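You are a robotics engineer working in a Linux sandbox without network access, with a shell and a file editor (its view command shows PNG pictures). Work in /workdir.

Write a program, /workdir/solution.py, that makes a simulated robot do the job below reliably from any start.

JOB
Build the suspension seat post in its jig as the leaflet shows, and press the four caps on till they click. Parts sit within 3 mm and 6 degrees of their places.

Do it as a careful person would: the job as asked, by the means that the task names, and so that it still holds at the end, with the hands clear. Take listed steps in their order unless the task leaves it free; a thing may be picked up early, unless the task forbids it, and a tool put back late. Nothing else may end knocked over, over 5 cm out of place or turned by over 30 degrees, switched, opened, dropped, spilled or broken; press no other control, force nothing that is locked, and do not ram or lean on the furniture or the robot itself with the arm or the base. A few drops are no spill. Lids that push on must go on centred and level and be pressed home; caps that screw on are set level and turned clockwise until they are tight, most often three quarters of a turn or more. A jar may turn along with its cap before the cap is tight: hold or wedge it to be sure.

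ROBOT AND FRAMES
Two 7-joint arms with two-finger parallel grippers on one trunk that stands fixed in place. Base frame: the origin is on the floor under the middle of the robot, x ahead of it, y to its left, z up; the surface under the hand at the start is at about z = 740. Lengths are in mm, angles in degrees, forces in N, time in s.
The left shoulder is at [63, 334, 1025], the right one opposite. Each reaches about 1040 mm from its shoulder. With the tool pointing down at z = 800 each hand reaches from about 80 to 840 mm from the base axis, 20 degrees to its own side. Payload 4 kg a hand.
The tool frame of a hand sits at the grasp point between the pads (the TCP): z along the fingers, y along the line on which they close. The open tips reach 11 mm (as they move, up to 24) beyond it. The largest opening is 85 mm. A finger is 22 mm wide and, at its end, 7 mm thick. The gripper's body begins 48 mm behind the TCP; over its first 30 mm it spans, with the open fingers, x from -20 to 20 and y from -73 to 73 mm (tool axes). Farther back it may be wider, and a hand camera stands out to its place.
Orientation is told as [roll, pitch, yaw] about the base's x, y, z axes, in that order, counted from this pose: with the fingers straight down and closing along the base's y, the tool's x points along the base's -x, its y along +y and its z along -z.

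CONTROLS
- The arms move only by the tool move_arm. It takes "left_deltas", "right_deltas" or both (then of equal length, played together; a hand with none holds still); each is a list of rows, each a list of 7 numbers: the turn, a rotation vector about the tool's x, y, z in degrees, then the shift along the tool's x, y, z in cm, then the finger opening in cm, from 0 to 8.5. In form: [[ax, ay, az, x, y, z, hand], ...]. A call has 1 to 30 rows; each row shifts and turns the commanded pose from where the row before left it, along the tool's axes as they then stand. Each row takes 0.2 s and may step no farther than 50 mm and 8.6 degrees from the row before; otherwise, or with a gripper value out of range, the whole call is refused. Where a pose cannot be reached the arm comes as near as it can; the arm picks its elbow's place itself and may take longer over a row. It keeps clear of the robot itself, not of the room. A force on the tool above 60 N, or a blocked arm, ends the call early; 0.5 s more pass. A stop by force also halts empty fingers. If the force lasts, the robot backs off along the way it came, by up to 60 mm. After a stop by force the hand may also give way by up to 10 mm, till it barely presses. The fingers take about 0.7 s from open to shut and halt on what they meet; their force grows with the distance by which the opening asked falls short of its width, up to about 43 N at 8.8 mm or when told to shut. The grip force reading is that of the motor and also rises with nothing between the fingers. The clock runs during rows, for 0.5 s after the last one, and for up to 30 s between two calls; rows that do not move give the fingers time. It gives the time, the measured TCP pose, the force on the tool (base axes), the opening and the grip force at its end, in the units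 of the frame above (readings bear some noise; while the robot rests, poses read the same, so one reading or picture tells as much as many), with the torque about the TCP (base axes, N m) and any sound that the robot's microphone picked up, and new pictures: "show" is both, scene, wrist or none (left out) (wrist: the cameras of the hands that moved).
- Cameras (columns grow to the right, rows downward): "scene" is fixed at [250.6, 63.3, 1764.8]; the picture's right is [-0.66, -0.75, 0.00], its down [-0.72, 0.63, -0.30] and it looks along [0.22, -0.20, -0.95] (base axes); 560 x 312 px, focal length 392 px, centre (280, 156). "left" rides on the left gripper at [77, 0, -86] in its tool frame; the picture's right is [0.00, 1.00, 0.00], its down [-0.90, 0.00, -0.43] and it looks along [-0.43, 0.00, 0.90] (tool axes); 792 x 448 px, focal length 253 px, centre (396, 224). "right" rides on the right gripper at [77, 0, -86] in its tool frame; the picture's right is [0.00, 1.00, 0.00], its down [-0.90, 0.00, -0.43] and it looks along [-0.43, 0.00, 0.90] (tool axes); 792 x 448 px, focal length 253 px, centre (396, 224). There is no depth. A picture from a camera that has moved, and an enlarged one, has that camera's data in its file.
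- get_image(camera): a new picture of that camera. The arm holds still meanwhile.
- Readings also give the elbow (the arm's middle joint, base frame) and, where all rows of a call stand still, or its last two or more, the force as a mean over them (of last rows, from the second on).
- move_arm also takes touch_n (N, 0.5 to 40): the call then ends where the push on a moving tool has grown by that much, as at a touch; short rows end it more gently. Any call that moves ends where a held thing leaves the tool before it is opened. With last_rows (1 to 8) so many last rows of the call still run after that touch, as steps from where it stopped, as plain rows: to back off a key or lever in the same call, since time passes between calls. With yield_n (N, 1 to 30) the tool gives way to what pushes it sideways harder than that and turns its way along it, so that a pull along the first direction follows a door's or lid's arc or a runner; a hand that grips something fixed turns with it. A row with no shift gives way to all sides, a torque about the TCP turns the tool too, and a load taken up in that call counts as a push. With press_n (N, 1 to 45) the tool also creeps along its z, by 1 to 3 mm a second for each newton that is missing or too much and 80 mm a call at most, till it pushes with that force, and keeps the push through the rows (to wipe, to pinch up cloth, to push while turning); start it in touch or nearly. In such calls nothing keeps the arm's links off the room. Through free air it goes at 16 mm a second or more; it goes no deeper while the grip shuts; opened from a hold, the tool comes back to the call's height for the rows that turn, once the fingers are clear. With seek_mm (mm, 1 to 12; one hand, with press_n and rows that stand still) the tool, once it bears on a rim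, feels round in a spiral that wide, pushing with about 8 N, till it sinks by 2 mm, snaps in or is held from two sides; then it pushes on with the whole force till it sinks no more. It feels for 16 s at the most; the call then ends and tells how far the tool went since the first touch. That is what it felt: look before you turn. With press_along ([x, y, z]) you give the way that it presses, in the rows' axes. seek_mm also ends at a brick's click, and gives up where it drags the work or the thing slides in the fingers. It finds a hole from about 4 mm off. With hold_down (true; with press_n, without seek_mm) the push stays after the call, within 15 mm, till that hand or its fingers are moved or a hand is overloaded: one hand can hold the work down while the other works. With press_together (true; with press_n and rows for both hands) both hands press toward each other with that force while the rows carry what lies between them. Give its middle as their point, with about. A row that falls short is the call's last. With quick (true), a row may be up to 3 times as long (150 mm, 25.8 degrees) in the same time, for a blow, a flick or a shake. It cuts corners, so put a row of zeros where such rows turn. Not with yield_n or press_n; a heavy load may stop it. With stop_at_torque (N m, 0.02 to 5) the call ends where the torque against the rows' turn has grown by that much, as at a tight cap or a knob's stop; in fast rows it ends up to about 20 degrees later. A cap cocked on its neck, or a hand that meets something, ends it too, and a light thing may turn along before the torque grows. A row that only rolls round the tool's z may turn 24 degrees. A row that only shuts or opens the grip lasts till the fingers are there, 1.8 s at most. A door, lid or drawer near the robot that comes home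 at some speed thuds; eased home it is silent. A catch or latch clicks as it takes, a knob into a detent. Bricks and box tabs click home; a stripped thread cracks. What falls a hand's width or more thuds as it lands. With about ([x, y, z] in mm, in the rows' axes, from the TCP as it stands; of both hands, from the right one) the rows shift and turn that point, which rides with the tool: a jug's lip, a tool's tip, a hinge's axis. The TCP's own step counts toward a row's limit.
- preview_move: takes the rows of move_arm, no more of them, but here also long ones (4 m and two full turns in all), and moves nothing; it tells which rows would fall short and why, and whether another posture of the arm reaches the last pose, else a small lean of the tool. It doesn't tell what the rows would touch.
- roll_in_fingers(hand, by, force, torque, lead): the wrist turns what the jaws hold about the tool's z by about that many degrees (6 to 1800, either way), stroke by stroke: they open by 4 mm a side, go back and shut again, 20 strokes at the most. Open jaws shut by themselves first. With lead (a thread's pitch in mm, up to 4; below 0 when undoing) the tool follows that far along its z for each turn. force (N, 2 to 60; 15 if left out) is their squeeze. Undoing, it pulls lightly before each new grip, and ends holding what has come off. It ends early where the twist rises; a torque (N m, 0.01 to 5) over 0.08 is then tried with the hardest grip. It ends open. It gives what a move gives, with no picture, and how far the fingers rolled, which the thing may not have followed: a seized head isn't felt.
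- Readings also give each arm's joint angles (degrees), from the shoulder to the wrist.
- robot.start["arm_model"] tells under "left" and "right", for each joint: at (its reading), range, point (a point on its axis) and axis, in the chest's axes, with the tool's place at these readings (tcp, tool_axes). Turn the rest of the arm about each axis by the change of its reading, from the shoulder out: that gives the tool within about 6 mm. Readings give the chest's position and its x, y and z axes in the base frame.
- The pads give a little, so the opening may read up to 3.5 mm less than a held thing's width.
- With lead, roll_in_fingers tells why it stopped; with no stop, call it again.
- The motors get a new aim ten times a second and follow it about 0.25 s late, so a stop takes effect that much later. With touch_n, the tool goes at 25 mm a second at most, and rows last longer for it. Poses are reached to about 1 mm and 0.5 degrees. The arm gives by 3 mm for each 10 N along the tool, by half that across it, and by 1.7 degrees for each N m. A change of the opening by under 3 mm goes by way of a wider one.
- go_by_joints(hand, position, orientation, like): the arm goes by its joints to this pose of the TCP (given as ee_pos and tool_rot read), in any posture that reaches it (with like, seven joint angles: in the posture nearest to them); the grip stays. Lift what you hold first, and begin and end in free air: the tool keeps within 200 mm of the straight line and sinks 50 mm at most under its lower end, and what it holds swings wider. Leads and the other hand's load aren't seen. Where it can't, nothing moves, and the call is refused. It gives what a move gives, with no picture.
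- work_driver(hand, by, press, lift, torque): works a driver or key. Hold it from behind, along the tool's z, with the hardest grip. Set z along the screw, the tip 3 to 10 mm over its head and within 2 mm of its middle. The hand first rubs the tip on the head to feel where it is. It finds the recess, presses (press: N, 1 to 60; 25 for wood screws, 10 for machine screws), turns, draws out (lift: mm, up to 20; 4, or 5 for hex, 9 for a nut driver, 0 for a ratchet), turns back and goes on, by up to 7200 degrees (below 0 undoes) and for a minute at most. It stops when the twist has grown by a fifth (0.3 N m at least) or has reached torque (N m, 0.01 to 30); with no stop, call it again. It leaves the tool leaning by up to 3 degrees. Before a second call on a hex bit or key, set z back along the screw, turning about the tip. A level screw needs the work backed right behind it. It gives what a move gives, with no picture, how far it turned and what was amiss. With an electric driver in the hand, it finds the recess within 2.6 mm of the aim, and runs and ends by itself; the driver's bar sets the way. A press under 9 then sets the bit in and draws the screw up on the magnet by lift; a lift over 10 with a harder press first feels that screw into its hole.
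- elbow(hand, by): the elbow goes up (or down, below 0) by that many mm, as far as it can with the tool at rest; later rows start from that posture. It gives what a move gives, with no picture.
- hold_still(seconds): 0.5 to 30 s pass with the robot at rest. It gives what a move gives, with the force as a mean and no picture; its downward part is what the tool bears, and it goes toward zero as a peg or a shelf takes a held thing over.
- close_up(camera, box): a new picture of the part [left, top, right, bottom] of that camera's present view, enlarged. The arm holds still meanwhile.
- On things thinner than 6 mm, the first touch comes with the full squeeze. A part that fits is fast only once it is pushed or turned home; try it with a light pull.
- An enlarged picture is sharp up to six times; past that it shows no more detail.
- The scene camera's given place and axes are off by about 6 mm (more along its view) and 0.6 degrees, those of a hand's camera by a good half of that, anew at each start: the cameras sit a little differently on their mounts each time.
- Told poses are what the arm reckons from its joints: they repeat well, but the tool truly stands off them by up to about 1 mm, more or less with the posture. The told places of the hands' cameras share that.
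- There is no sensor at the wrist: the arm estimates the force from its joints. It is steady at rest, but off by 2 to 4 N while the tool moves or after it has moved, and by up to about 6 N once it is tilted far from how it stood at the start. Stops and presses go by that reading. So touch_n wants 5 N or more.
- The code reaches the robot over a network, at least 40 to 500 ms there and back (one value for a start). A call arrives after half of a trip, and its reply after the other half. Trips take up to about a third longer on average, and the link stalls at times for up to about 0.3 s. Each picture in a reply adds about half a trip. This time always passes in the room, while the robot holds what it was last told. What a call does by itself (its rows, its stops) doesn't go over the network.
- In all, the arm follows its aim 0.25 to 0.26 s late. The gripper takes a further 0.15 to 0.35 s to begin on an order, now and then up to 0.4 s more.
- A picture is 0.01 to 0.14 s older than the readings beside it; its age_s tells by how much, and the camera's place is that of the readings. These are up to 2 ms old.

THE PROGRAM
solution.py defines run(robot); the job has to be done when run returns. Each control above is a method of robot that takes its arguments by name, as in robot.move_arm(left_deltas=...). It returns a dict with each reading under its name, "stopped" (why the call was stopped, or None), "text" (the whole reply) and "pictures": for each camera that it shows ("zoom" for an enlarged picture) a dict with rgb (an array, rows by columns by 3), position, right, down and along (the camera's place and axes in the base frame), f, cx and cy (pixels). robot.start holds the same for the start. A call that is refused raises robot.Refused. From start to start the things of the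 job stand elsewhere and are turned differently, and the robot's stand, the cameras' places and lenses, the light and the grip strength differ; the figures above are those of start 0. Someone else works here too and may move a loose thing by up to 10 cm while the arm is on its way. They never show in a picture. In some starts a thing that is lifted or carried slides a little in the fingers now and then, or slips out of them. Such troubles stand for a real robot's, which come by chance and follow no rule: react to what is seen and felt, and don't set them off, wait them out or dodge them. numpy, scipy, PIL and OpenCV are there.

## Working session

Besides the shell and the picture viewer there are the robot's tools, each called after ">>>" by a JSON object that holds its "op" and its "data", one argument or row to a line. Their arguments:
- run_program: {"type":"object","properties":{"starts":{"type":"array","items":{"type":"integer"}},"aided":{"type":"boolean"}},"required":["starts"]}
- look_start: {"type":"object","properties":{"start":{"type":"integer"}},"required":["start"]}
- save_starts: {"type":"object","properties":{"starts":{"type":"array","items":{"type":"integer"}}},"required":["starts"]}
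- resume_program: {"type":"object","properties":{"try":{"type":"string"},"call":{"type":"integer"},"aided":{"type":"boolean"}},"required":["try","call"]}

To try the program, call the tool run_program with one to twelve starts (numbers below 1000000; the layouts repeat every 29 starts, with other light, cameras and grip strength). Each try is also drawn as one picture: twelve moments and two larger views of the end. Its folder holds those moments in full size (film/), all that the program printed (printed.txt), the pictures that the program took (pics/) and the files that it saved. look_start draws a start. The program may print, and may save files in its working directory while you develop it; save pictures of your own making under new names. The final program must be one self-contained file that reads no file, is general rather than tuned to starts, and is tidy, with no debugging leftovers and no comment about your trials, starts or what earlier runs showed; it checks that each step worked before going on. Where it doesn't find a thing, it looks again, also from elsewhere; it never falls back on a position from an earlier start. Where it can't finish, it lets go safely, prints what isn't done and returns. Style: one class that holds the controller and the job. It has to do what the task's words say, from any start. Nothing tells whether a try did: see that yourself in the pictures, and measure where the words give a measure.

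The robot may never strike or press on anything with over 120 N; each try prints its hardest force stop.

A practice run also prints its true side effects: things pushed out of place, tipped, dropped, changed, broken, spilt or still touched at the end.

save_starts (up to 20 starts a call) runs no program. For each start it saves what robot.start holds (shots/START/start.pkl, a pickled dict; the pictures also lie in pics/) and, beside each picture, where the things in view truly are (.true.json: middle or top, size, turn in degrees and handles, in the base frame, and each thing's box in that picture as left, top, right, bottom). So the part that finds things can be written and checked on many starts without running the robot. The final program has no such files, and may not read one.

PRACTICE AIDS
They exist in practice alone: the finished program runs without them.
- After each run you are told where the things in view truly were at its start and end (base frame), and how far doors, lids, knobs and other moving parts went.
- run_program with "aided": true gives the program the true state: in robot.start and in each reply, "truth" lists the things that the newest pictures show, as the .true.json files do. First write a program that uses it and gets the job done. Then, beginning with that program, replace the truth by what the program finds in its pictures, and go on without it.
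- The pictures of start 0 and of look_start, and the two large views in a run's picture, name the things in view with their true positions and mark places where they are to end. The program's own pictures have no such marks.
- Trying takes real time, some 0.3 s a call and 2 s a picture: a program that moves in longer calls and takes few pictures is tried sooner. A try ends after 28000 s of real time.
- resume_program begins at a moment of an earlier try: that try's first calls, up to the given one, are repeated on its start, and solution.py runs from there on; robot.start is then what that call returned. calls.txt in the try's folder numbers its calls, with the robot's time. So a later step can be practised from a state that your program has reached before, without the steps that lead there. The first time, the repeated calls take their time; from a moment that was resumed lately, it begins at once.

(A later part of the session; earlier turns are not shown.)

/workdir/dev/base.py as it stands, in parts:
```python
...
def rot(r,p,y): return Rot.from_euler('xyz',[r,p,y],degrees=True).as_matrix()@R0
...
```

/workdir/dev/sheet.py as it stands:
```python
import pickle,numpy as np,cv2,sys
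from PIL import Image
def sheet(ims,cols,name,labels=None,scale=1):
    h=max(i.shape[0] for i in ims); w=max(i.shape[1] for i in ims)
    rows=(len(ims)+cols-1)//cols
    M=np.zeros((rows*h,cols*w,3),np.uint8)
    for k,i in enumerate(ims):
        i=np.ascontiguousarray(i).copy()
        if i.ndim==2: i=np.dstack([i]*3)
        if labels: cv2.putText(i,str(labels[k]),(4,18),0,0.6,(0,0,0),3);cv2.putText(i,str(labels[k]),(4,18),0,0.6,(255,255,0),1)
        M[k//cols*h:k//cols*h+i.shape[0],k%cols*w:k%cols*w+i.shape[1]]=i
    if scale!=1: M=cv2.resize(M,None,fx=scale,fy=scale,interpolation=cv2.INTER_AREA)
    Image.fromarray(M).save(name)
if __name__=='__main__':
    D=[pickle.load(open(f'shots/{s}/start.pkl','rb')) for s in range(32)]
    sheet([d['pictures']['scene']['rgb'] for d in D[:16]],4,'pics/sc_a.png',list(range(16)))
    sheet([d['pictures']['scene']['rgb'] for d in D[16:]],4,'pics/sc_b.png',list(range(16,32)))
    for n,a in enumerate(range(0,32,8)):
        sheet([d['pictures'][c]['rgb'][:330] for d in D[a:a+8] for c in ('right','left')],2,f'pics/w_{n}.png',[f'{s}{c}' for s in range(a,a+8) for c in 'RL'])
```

View /workdir/runs/009_start1/film.png

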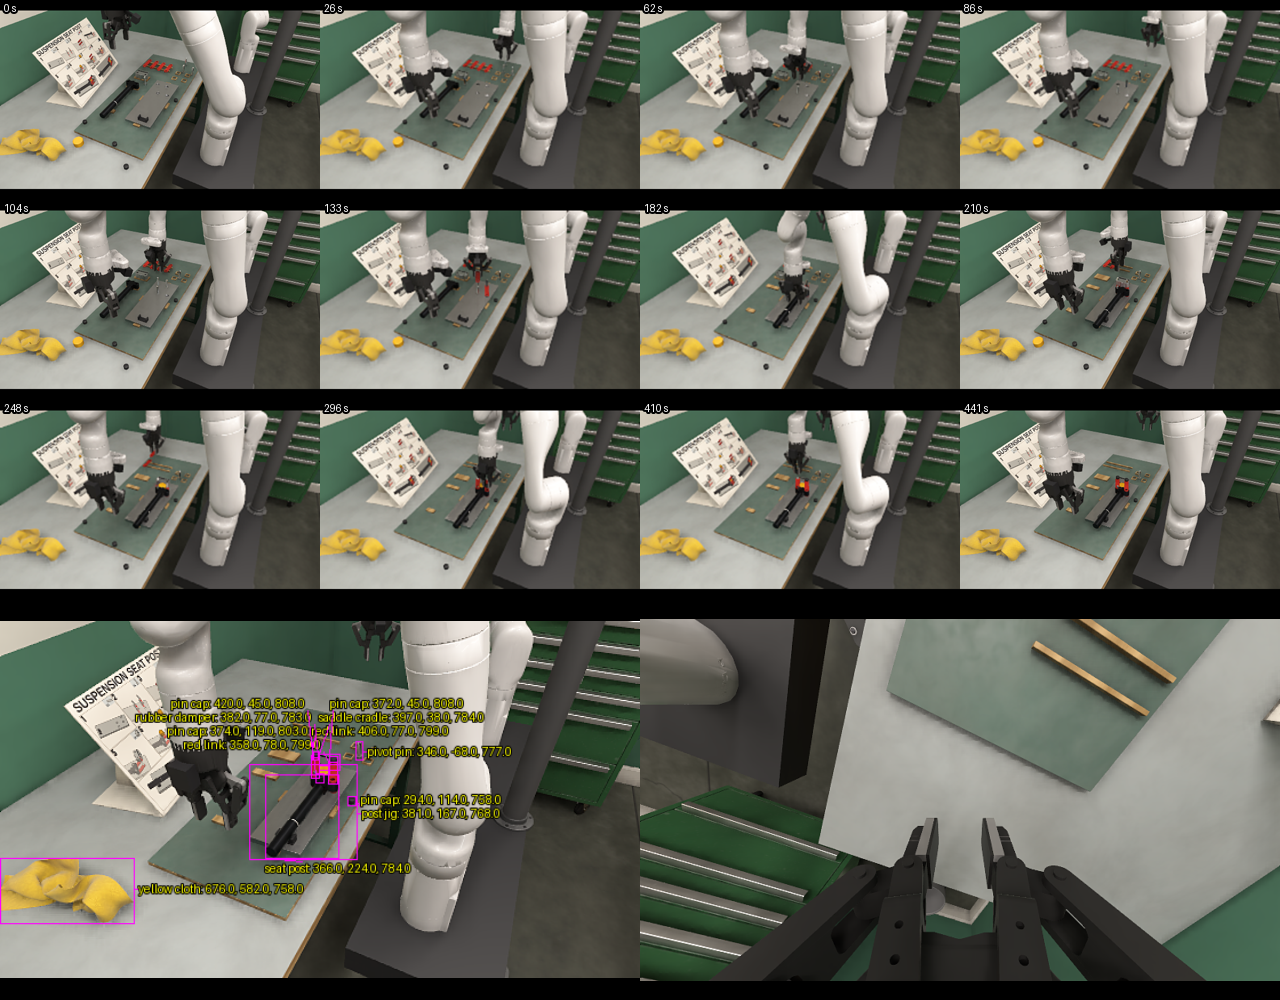

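```bash
cd /workdir; R=runs/009_start1; sed -e 's/STOP stopped in row/STOP/; s/hand): the force on the tool changed by as muc//' $R/printed.txt | grep -v "   T " | cut -c1-170 | awk '$3>26 && $3<62 || $3>112 && $3<124 || $3>160 && $3<182 || $3>372 && $3<382'; ls -l --time-style=full-iso $R/pics | awk '{print $7,$9}' | grep png | head -5
```

```text
   ik [52. 36. -0. 84. -0. 60. 98.] 0.0 57 real [52.7, 35.7, 1.7, 84.3, -1.3, 60.0, 99.1]
r t 27.9 want [ 348. -132.  801.] got [347.5, -132.4, 800.5] [0.0, -0.1, -90.2] F [0.1, -0.2, 0.1] w 30.3 0.0  
r t 29.5 want [ 348. -132.  801.] got [347.7, -132.3, 801.0] [0.1, 0.0, -90.2] F [-1.1, -0.4, -0.1] w 9.9 40.9  
r t 30.9 want [ 348. -132.  880.] got [348.4, -132.2, 879.9] [0.1, -0.1, -90.2] F [0.0, 0.5, 0.0] w 9.9 41.0  
r t 33.4 want [341.2 109.5 880. ] got [340.9, 101.9, 880.9] [0.1, 0.0, -90.1] F [-0.6, -0.1, 0.4] w 0.0 28.6 STOP 6 (right hand): the held thing left the tool; the comma 
r t 34.8 want [341.2 109.5 823. ] got [341.4, 108.2, 822.5] [0.1, -0.1, -90.2] F [1.2, 1.5, -0.8] w 0.0 28.9  
r t 35.9 want [341.2 109.5 823. ] got [340.9, 109.5, 823.2] [0.1, 0.0, -90.2] F [0.6, -0.9, -1.7] w 0.0 29.1  
r t 38.8 want [341.2 109.5 807. ] got [341.8, 109.7, 806.8] [0.1, 0.0, -90.2] F [-0.8, 0.1, 0.7] w 0.0 28.6  
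r t 40.4 want [341.2 109.5 807. ] got [341.5, 109.5, 807.1] [0.1, 0.0, -90.2] F [-0.6, 0.0, 0.4] w 24.8 0.1  
r t 41.8 want [341.2 109.5 870. ] got [341.6, 109.3, 870.9] [0.2, 0.1, -90.2] F [-0.3, 0.4, -0.7] w 24.8 0.1  
r t 44.4 want [487. -20. 860.] got [487.3, -19.8, 860.3] [-0.2, 0.1, -89.8] F [-1.7, 0.6, 0.8] w 29.9 0.1  
r t 46.5 want [487.  57. 860.] got [487.9, 57.3, 860.4] [0.0, -0.2, -89.8] F [-0.8, 0.5, 0.3] w 29.9 0.1  
r t 48.8 want [487.  57. 801.] got [487.5, 57.5, 801.1] [-0.1, 0.0, -89.8] F [-0.9, 0.2, 1.4] w 29.9 0.1  
r t 50.6 want [487.  57. 801.] got [487.3, 57.3, 801.1] [0.0, 0.0, -89.8] F [-1.6, -0.7, 0.1] w 9.9 40.9  
r t 51.9 want [487.  57. 880.] got [487.4, 56.7, 880.2] [-0.1, 0.0, -89.8] F [-2.5, -2.3, -1.5] w 9.9 40.4  
r t 53.5 want [389.2 109.5 880. ] got [389.8, 109.2, 880.9] [0.1, -0.1, -89.8] F [0.7, 0.5, 1.7] w 9.9 41.0  
r t 54.9 want [389.2 109.5 823. ] got [389.7, 109.4, 823.5] [0.0, 0.1, -89.8] F [-0.1, 1.6, 0.3] w 9.9 40.6  
r t 56.1 want [389.2 109.5 823. ] got [389.2, 109.8, 822.3] [-0.1, 0.0, -90.2] F [-2.1, 0.1, 0.2] w 9.9 40.7  
r t 58.9 want [389.2 109.5 807. ] got [389.5, 109.8, 807.9] [-0.1, 0.0, -90.3] F [-1.7, -1.1, 4.3] w 9.9 40.8  
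r t 60.5 want [389.2 109.5 807. ] got [389.4, 109.9, 806.1] [-0.1, 0.0, -90.3] F [-0.6, -0.1, 1.2] w 24.5 0.1  
r t 61.9 want [389.2 109.5 870. ] got [388.5, 109.7, 869.6] [0.0, 0.0, -90.3] F [-1.6, 0.4, -0.7] w 24.5 0.1  
r t 113.3 want [356.   77.8 860. ] got [355.2, 78.2, 859.7] [0.0, -0.2, -65.0] F [-0.5, -0.2, -0.6] w 19.7 40.9  
r t 114.5 want [356.   77.8 839. ] got [356.1, 77.8, 838.8] [-0.1, 0.0, -65.1] F [0.2, 0.3, 0.2] w 19.7 40.9  
r t 118.7 want [356.   77.8 788. ] got [355.9, 77.3, 790.1] [0.0, 0.0, -65.1] F [-1.5, 0.3, 4.6] w 19.7 40.6  
r t 120.7 want [356.   77.8 788. ] got [355.8, 77.2, 790.1] [-0.1, -0.1, -65.1] F [-1.1, 2.2, 0.1] w 28.6 0.1  
r t 122.0 want [356.   77.8 870. ] got [355.7, 77.6, 870.1] [0.0, 0.0, -65.0] F [-1.2, 2.6, -1.5] w 28.6 0.0  
l t 162.7 want [530.  194.5 870. ] got [529.6, 194.6, 869.3] [0.3, 0.1, 90.1] F [0.8, -0.3, -0.4] w 45.2 0.1  
l t 165.2 want [530.  194.5 789.5] got [529.7, 194.8, 789.3] [0.2, 0.1, 90.1] F [0.8, -0.9, 0.4] w 45.2 0.0  
l t 167.0 want [530.  194.5 789.5] got [529.4, 194.9, 789.5] [0.2, 0.1, 90.1] F [0.8, -0.5, 0.4] w 27.2 40.8  
l t 168.8 want [530.  194.5 860. ] got [529.7, 194.6, 860.2] [0.2, 0.2, 90.1] F [1.2, -0.9, -3.7] w 26.9 41.0  
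l t 172.6 want [365.2 194.5 860. ] got [365.2, 195.1, 860.8] [0.1, 0.2, 90.1] F [1.4, -0.5, -2.9] w 26.9 40.9  
l t 173.7 want [365.2 194.5 844.5] got [364.4, 194.7, 844.6] [0.2, 0.2, 90.1] F [1.9, 0.8, -3.4] w 26.9 40.8  
l t 174.9 want [365.2 194.5 844.5] got [366.1, 194.4, 844.9] [0.0, -0.4, 89.5] F [0.6, 0.4, -3.5] w 26.9 40.7  
l t 179.7 want [365.2 194.5 797.5] got [366.0, 195.2, 799.6] [0.0, -0.3, 89.7] F [-0.1, -0.8, 2.4] w 26.9 41.0  
l t 181.9 want [365.2 194.5 797.5] got [366.0, 195.2, 799.7] [0.0, -0.3, 89.7] F [1.4, -0.4, -0.9] w 45.2 0.1  
l t 372.3 want [370.8  46.1 860. ] got [372.1, 46.4, 859.1] [0.1, 0.0, 90.1] F [0.2, 0.3, -1.4] w 18.0 40.8  
l t 374.3 want [370.8  46.1 842. ] got [371.2, 46.8, 840.9] [0.1, 0.0, 90.1] F [0.3, 0.0, -0.6] w 18.0 40.8  
l t 375.5 want [370.8  46.1 842. ] got [370.9, 45.2, 842.0] [0.1, 0.0, 90.1] F [1.6, 0.3, -0.6] w 18.0 40.7  
l t 378.9 want [370.8  46.1 826. ] got [372.0, 45.3, 830.6] [0.1, 0.0, 90.1] F [1.0, -0.7, 0.2] w 18.0 41.3 STOP 8 (left h ['heard: snap']
l t 380.5 want [372.   45.3 830.6] got [371.3, 45.2, 830.7] [0.0, 0.0, 90.1] F [1.0, -0.4, -0.8] w 27.5 0.0  
l t 381.7 want [370.8  46.1 850. ] got [370.1, 46.6, 850.5] [0.0, 0.1, 90.1] F [0.4, -0.5, -0.8] w 27.5 0.2  
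00:00:00.000000000 000_left.png
00:00:00.000000000 000_right.png
00:00:00.000000000 000_scene.png
00:00:00.000000000 005_zoom.png
00:00:00.000000000 007_zoom.png
```

```bash
cd /workdir; python3 - <<'E'
import sys; sys.path.insert(0,'dev')
from sheet import *; from ortho import *; from base import *
P=pickle.load(open('runs/009_start1/shots.pkl','rb'))
K=['calR0','calR2','calR3','pin1_top','pin1_pre','pin1_hand','pin3_after','link1_pre','link1_hand','post_hand','post_hand2','cradle_hand','damper_hand','link3_hand','cap2_pre','cap2_hand','cap2_mid','cap3_after']
sheet([P[k]['rgb'] for k in K],3,'pics/a.png',K,scale=.8)
for s in range(0,12):
    d=pickle.load(open(f'shots/{s}/start.pkl','rb'))
    for h in ('left','right'):
        p=d['pictures'][h]; R=rot(*d[h+'_tool_rot'])
        print(s,h,(R.T@(p['position']-d[h+'_ee_pos'])).round(1),(R.T@p['along']).round(4),(R.T@p['right']).round(4),p['f'],p['cx'],p['cy'])
E
```

```text
0 left [ 77.9   0.1 -86.5] [-0.4294 -0.0015  0.9031] [5.e-04 1.e+00 2.e-03] 253.3 396.0 224.0
0 right [ 76.8   0.4 -86. ] [-0.4299 -0.0019  0.9028] [3.0e-04 1.0e+00 2.2e-03] 253.3 396.0 224.0
1 left [ 77.4   0.5 -86.6] [-4.298e-01 -4.000e-04  9.029e-01] [6.e-04 1.e+00 7.e-04] 253.3 396.0 224.0
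1 right [ 75.9   0.4 -86.1] [-4.287e-01  8.000e-04  9.034e-01] [ 8.e-04  1.e+00 -4.e-04] 253.3 396.0 224.0
2 left [ 77.    0.4 -86.4] [-0.4314 -0.0018  0.9022] [-2.6e-03  1.0e+00  8.0e-04] 253.3 396.0 224.0
2 right [ 76.2   0.2 -86.1] [-0.4317 -0.0023  0.902 ] [-0.0013  1.      0.0018] 253.3 396.0 224.0
3 left [ 77.    1.  -86.4] [-0.4315 -0.0021  0.9022] [5.0e-04 1.0e+00 2.5e-03] 253.3 396.0 224.0
3 right [ 75.9   0.  -86.2] [-0.4312 -0.0013  0.9023] [1.0e-04 1.0e+00 1.5e-03] 253.3 396.0 224.0
4 left [ 76.2  -0.4 -86.2] [-0.4312  0.0029  0.9023] [ 0.0016  1.     -0.0025] 253.3 396.0 224.0
4 right [ 77.5  -0.2 -86.2] [-0.4309  0.0027  0.9024] [ 0.0023  1.     -0.0018] 253.3 396.0 224.0
5 left [ 77.3   0.2 -86.5] [-0.4305  0.0015  0.9026] [ 1.5e-03  1.0e+00 -9.0e-04] 253.3 396.0 224.0
5 right [ 76.1   0.6 -86.1] [-4.303e-01  4.000e-04  9.027e-01] [ 2.e-04  1.e+00 -4.e-04] 253.3 396.0 224.0
6 left [ 77.5   0.2 -86.2] [-0.431   0.0016  0.9023] [ 7.0e-04  1.0e+00 -1.5e-03] 253.3 396.0 224.0
6 right [ 76.3   0.6 -86.2] [-0.4309  0.0024  0.9024] [ 9.0e-04  1.0e+00 -2.2e-03] 253.3 396.0 224.0
7 left [ 77.4  -0.1 -86.4] [-4.300e-01  5.000e-04  9.028e-01] [ 3.e-04  1.e+00 -4.e-04] 253.3 396.0 224.0
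7 right [ 76.9   0.4 -86.1] [-4.308e-01  5.000e-04  9.024e-01] [-1.e-04  1.e+00 -6.e-04] 253.3 396.0 224.0
8 left [ 76.4   0.5 -86.3] [-4.300e-01  7.000e-04  9.029e-01] [ 2.e-04  1.e+00 -7.e-04] 253.3 396.0 224.0
8 right [ 76.4  -0.4 -86.1] [-4.295e-01 -1.000e-04  9.031e-01] [-7.e-04  1.e+00 -2.e-04] 253.3 396.0 224.0
9 left [ 76.9   0.  -85.9] [-4.309e-01  8.000e-04  9.023e-01] [ 9.e-04  1.e+00 -6.e-04] 253.3 396.0 224.0
9 right [ 76.6   0.5 -86.3] [-4.306e-01  3.000e-04  9.026e-01] [1.5e-03 1.0e+00 3.0e-04] 253.3 396.0 224.0
10 left [ 77.5  -0.4 -86.6] [-0.4297 -0.0019  0.9029] [-0.0016  1.      0.0015] 253.3 396.0 224.0
10 right [ 77.3   0.6 -86.1] [-0.4297 -0.0019  0.903 ] [-0.0012  1.      0.0015] 253.3 396.0 224.0
11 left [ 76.3   0.5 -86.7] [-4.309e-01  1.000e-04  9.024e-01] [8.e-04 1.e+00 3.e-04] 253.3 396.0 224.0
11 right [ 76.4  -0.5 -86.2] [-0.431   0.      0.9024] [8.e-04 1.e+00 5.e-04] 253.3 396.0 224.0
```

View /workdir/pics/a.png

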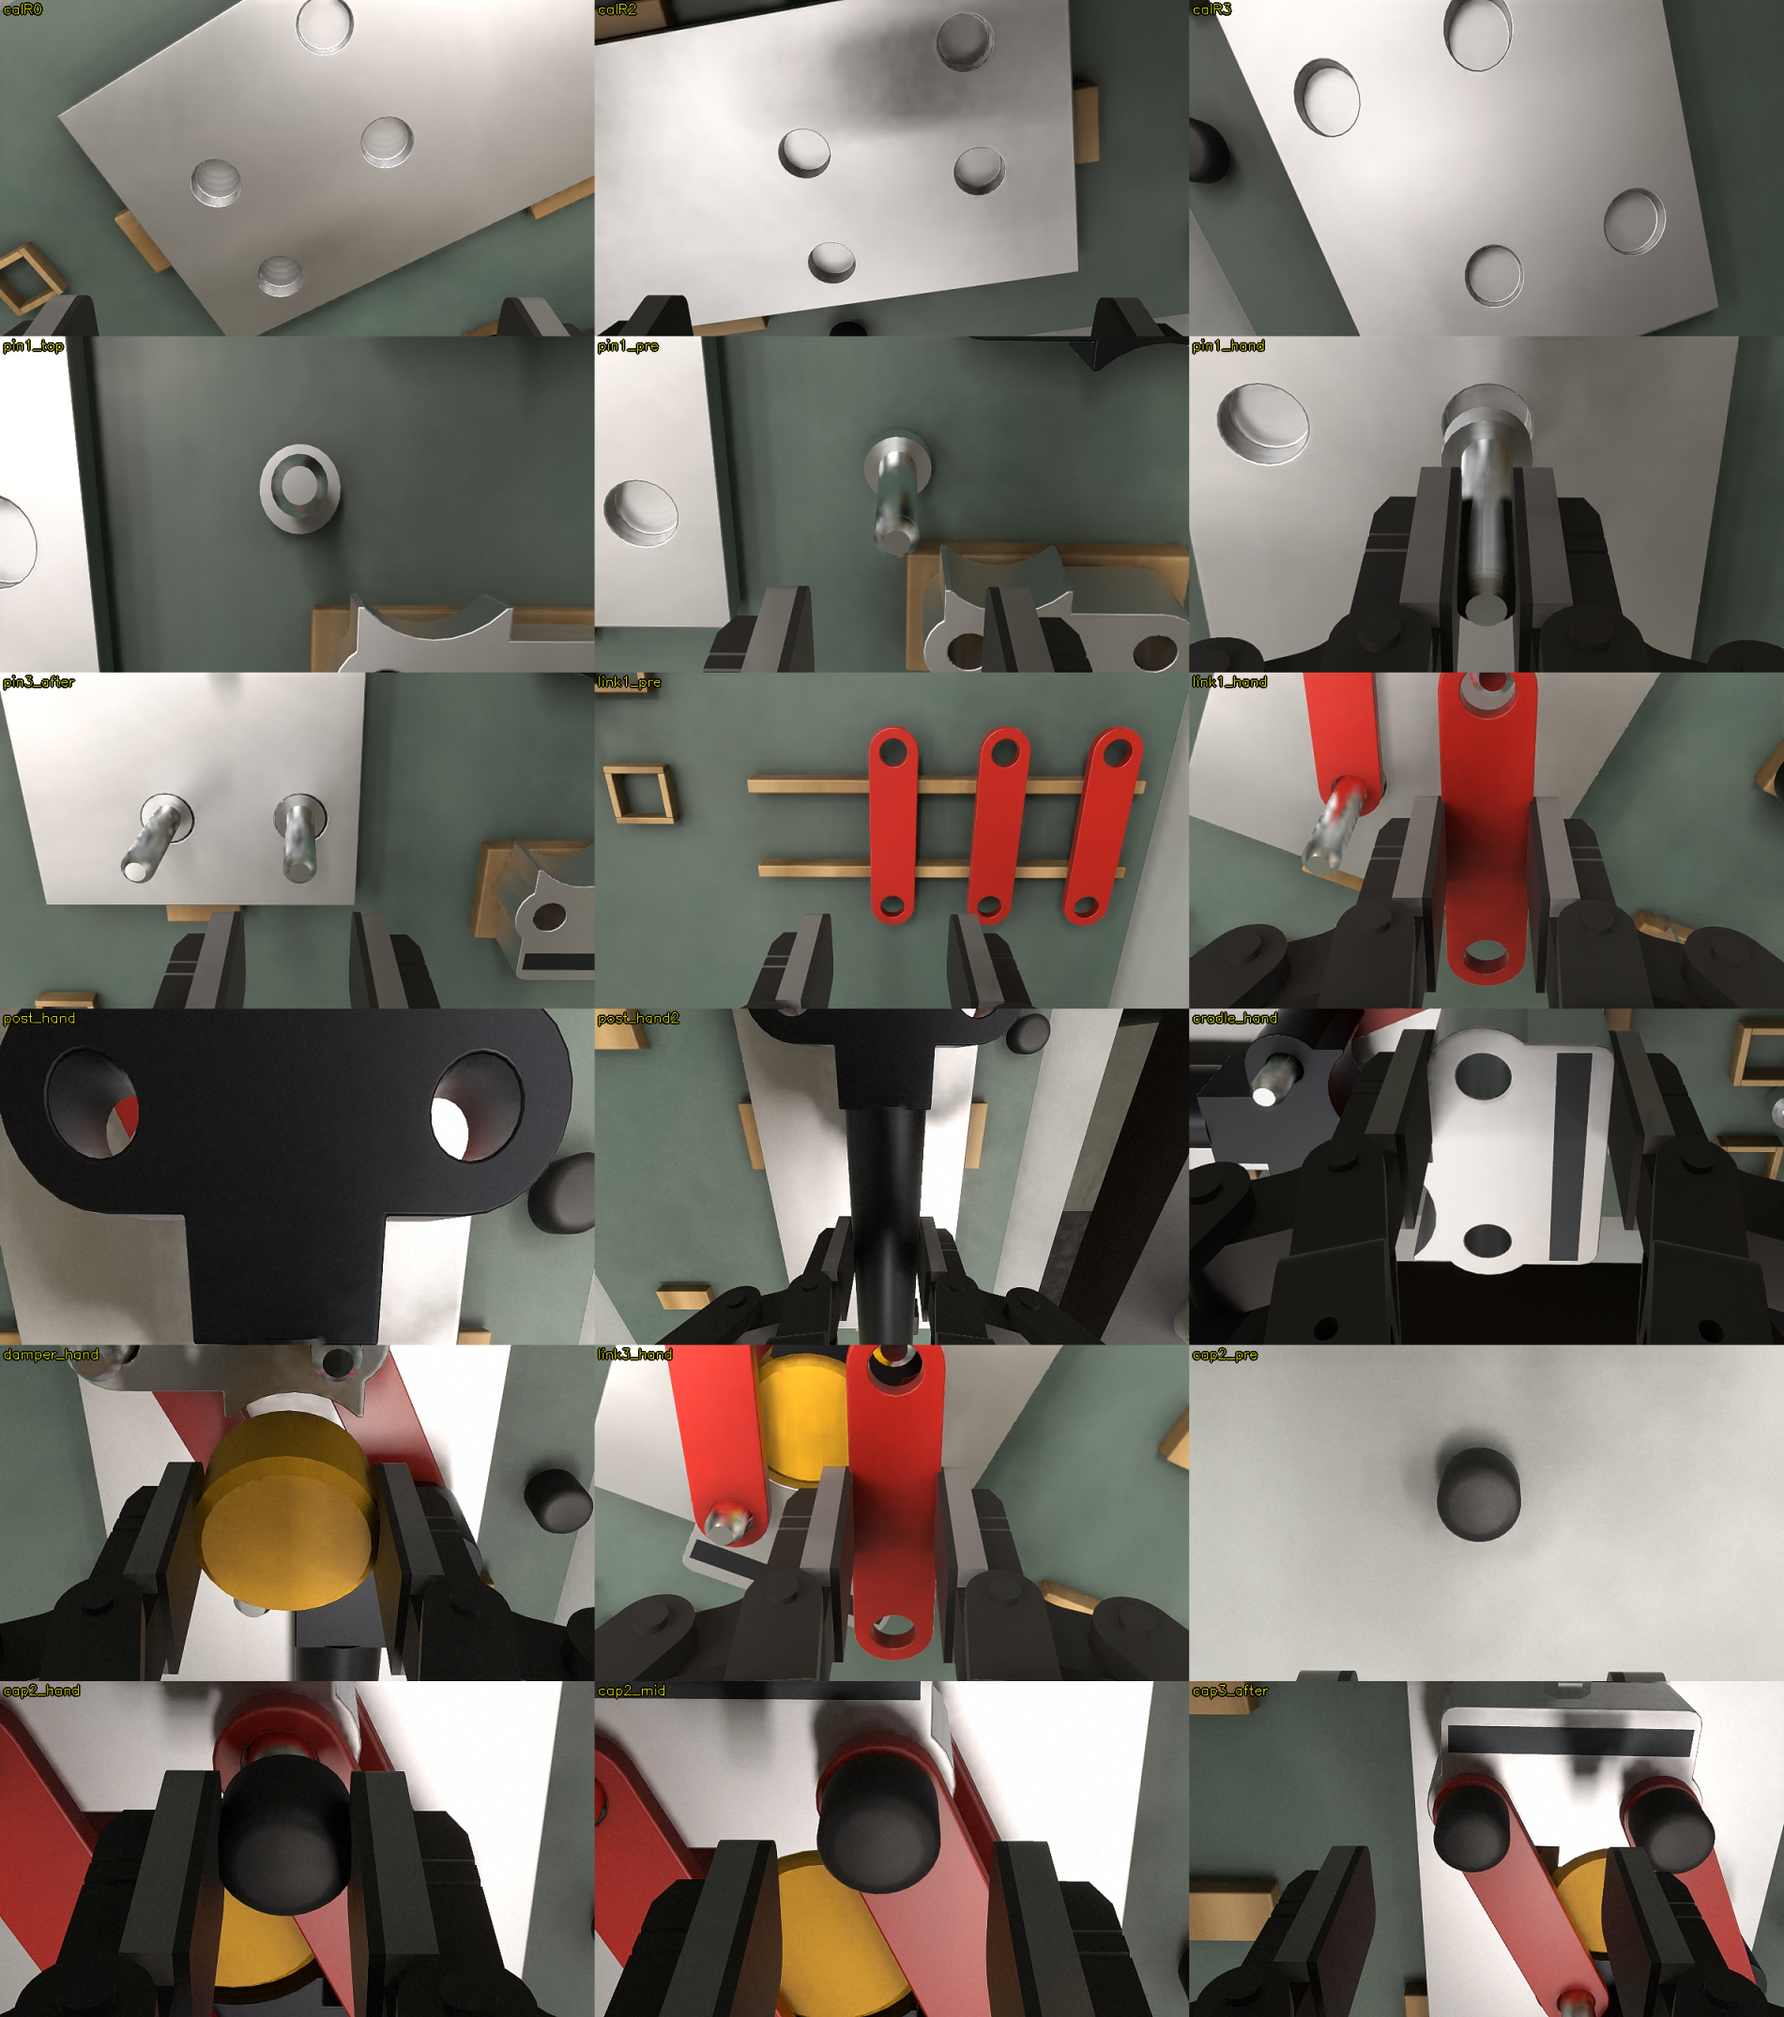

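```bash
cd /workdir; python3 - <<'E'
import sys; sys.path.insert(0,'dev')
from sheet import *; from ortho import *; from base import *
np.set_printoptions(suppress=True)
P=pickle.load(open('runs/009_start1/shots.pkl','rb'))
for k,p in list(P.items())[::2]:
    o,R=p['tool']
    print(k.ljust(14),o,(R.T@(p['position']-o)).round(1),(R.T@p['along']).round(4),(R.T@p['right']).round(4),p['f'],p['age_s'],len(p['truth'] or []))
E
```

```text
calR0          [380.   77.5 880.1] [ 76.4   0.8 -86. ] [-0.4296 -0.001   0.903 ] [0.0003 1.     0.0012] 759.8 0.028 16
calR2          [379.8  77.7 880.6] [ 77.4  -0.7 -85.9] [-0.4315  0.003   0.9021] [ 0.0032  1.     -0.0018] 759.8 0.02 16
pin0_top       [ 347.9 -209.4  860. ] [ 77.7   1.  -85.6] [-0.4357 -0.0013  0.9   ] [-0.0021  1.      0.0003] 1013.1 0.024 16
pin0_hand      [340.9 109.5 823.2] [ 76.9   0.6 -85.9] [-0.4313  0.0001  0.9023] [0.0014 1.     0.0006] 1013.1 0.045 16
pin1_top       [487.3 -19.8 860.3] [ 76.7   0.8 -85.9] [-0.4324  0.0018  0.9017] [ 0.0014  1.     -0.0013] 1013.1 0.021 16
pin1_hand      [389.2 109.8 822.3] [ 77.2   0.5 -86.3] [-0.4307 -0.0005  0.9025] [-0.0001  1.      0.0007] 1013.1 0.027 16
pin2_top       [ 293.5 -205.6  860.7] [ 77.7   0.9 -85.8] [-0.4326 -0.0008  0.9015] [0.0012 1.     0.0015] 1013.1 0.027 16
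pin2_hand      [370.9  46.6 822.7] [ 76.8   0.  -86.1] [-0.4305  0.0007  0.9026] [ 0.0013  1.     -0.0002] 1013.1 0.026 16
pin3_top       [ 362.2 -288.1  861. ] [ 77.8   0.6 -85.8] [-0.4331 -0.0009  0.9014] [0.0017 1.     0.0018] 1013.1 0.033 16
pin3_hand      [418.3  46.1 822.7] [ 77.    0.3 -86.6] [-0.431  -0.0009  0.9023] [0.0011 1.     0.0016] 1013.1 0.046 16
link0_pre      [ 434.  -125.8  870.1] [ 77.8   0.9 -85.3] [-0.4346 -0.0006  0.9006] [-0.0006  1.      0.0004] 633.9 0.019 16
link0_after    [355.7  77.6 870.1] [ 76.9   0.8 -86.2] [-0.431  -0.0014  0.9023] [-0.0001  1.      0.0014] 633.9 0.047 16
link1_hand     [403.7  77.9 839.4] [ 76.8   0.3 -85.6] [-0.4308 -0.0017  0.9024] [0.0007 1.     0.0022] 759.8 0.034 16
calL0          [378.8  77.5 900.3] [ 76.5   1.  -86.3] [-0.4305 -0.0026  0.9026] [0.0019 1.     0.0037] 759.8 0.036 16
calL2          [379.7  77.7 899.8] [ 76.   -0.6 -87. ] [-0.4301  0.0017  0.9028] [ 0.0035  1.     -0.0002] 759.8 0.024 16
post_pre       [529.6 194.6 869.3] [ 76.2   0.4 -87.2] [-0.4294 -0.0012  0.9032] [0.0008 1.     0.0016] 506.5 0.035 16
post_hand2     [366.1 194.4 844.9] [ 76.2   0.4 -86.5] [-0.4297  0.0011  0.903 ] [ 0.0023  1.     -0.    ] 379.9 0.023 16
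cradle_pre     [547.4  10.3 880.2] [ 77.6   0.6 -86.1] [-0.4312 -0.0003  0.9022] [-0.      1.      0.0002] 759.8 0.025 16
cradle_after   [413.   38.7 880.3] [ 77.4  -0.7 -85.9] [-0.4322  0.0014  0.9017] [ 0.0018  1.     -0.0006] 633.9 0.045 16
damper_hand    [380.3  78.  831.8] [ 76.4   0.4 -86.3] [-0.4303  0.0014  0.9027] [ 0.0015  1.     -0.0007] 759.8 0.037 16
link2_pre      [ 523.6 -124.1  869.1] [ 77.    0.3 -86.6] [-0.4294  0.0005  0.9031] [-0.0014  1.     -0.0012] 633.9 0.042 16
link2_after    [356.9  77.7 870.1] [ 77.2   0.6 -85.7] [-0.4313 -0.001   0.9022] [0.0008 1.     0.0014] 633.9 0.045 16
link3_hand     [404.3  77.9 838.8] [ 76.9   0.7 -86.3] [-0.4298 -0.      0.903 ] [0.0003 1.     0.0002] 759.8 0.034 16
cap0_pre       [404.9 450.1 858.2] [ 75.3   0.9 -86.4] [-0.4301  0.0008  0.9028] [ 0.0005  1.     -0.0006] 1269.6 0.04 16
cap0_mid       [340.6 109.7 840.8] [ 76.1   0.4 -85.9] [-0.4308  0.0014  0.9025] [ 0.0008  1.     -0.0011] 1269.6 0.019 16
cap1_pre       [292.6 113.6 859.9] [ 76.2   0.4 -86.2] [-0.4305  0.0008  0.9026] [ 0.0005  1.     -0.0007] 1269.6 0.042 16
cap1_mid       [389.2 110.1 832.9] [ 76.    1.2 -85.2] [-0.4311  0.0014  0.9023] [ 0.0007  1.     -0.0012] 1269.6 0.037 16
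cap2_pre       [317.5 508.7 860.3] [ 76.6   0.6 -86.6] [-0.4307  0.0004  0.9025] [ 0.0005  1.     -0.0003] 1269.6 0.031 16
cap2_mid       [370.1  46.6 850.5] [ 76.2   0.3 -85.9] [-0.4312  0.0015  0.9022] [ 0.001   1.     -0.0012] 1269.6 0.033 16
cap3_pre       [587.  406.  860.3] [ 76.6   0.9 -86.1] [-0.4329  0.0003  0.9015] [0.0019 1.     0.0006] 1269.6 0.039 16
cap3_mid       [417.9  46.8 850.3] [ 76.5   0.4 -86.5] [-0.4305  0.0005  0.9027] [-0.0002  1.     -0.0007] 1269.6 0.029 16
```

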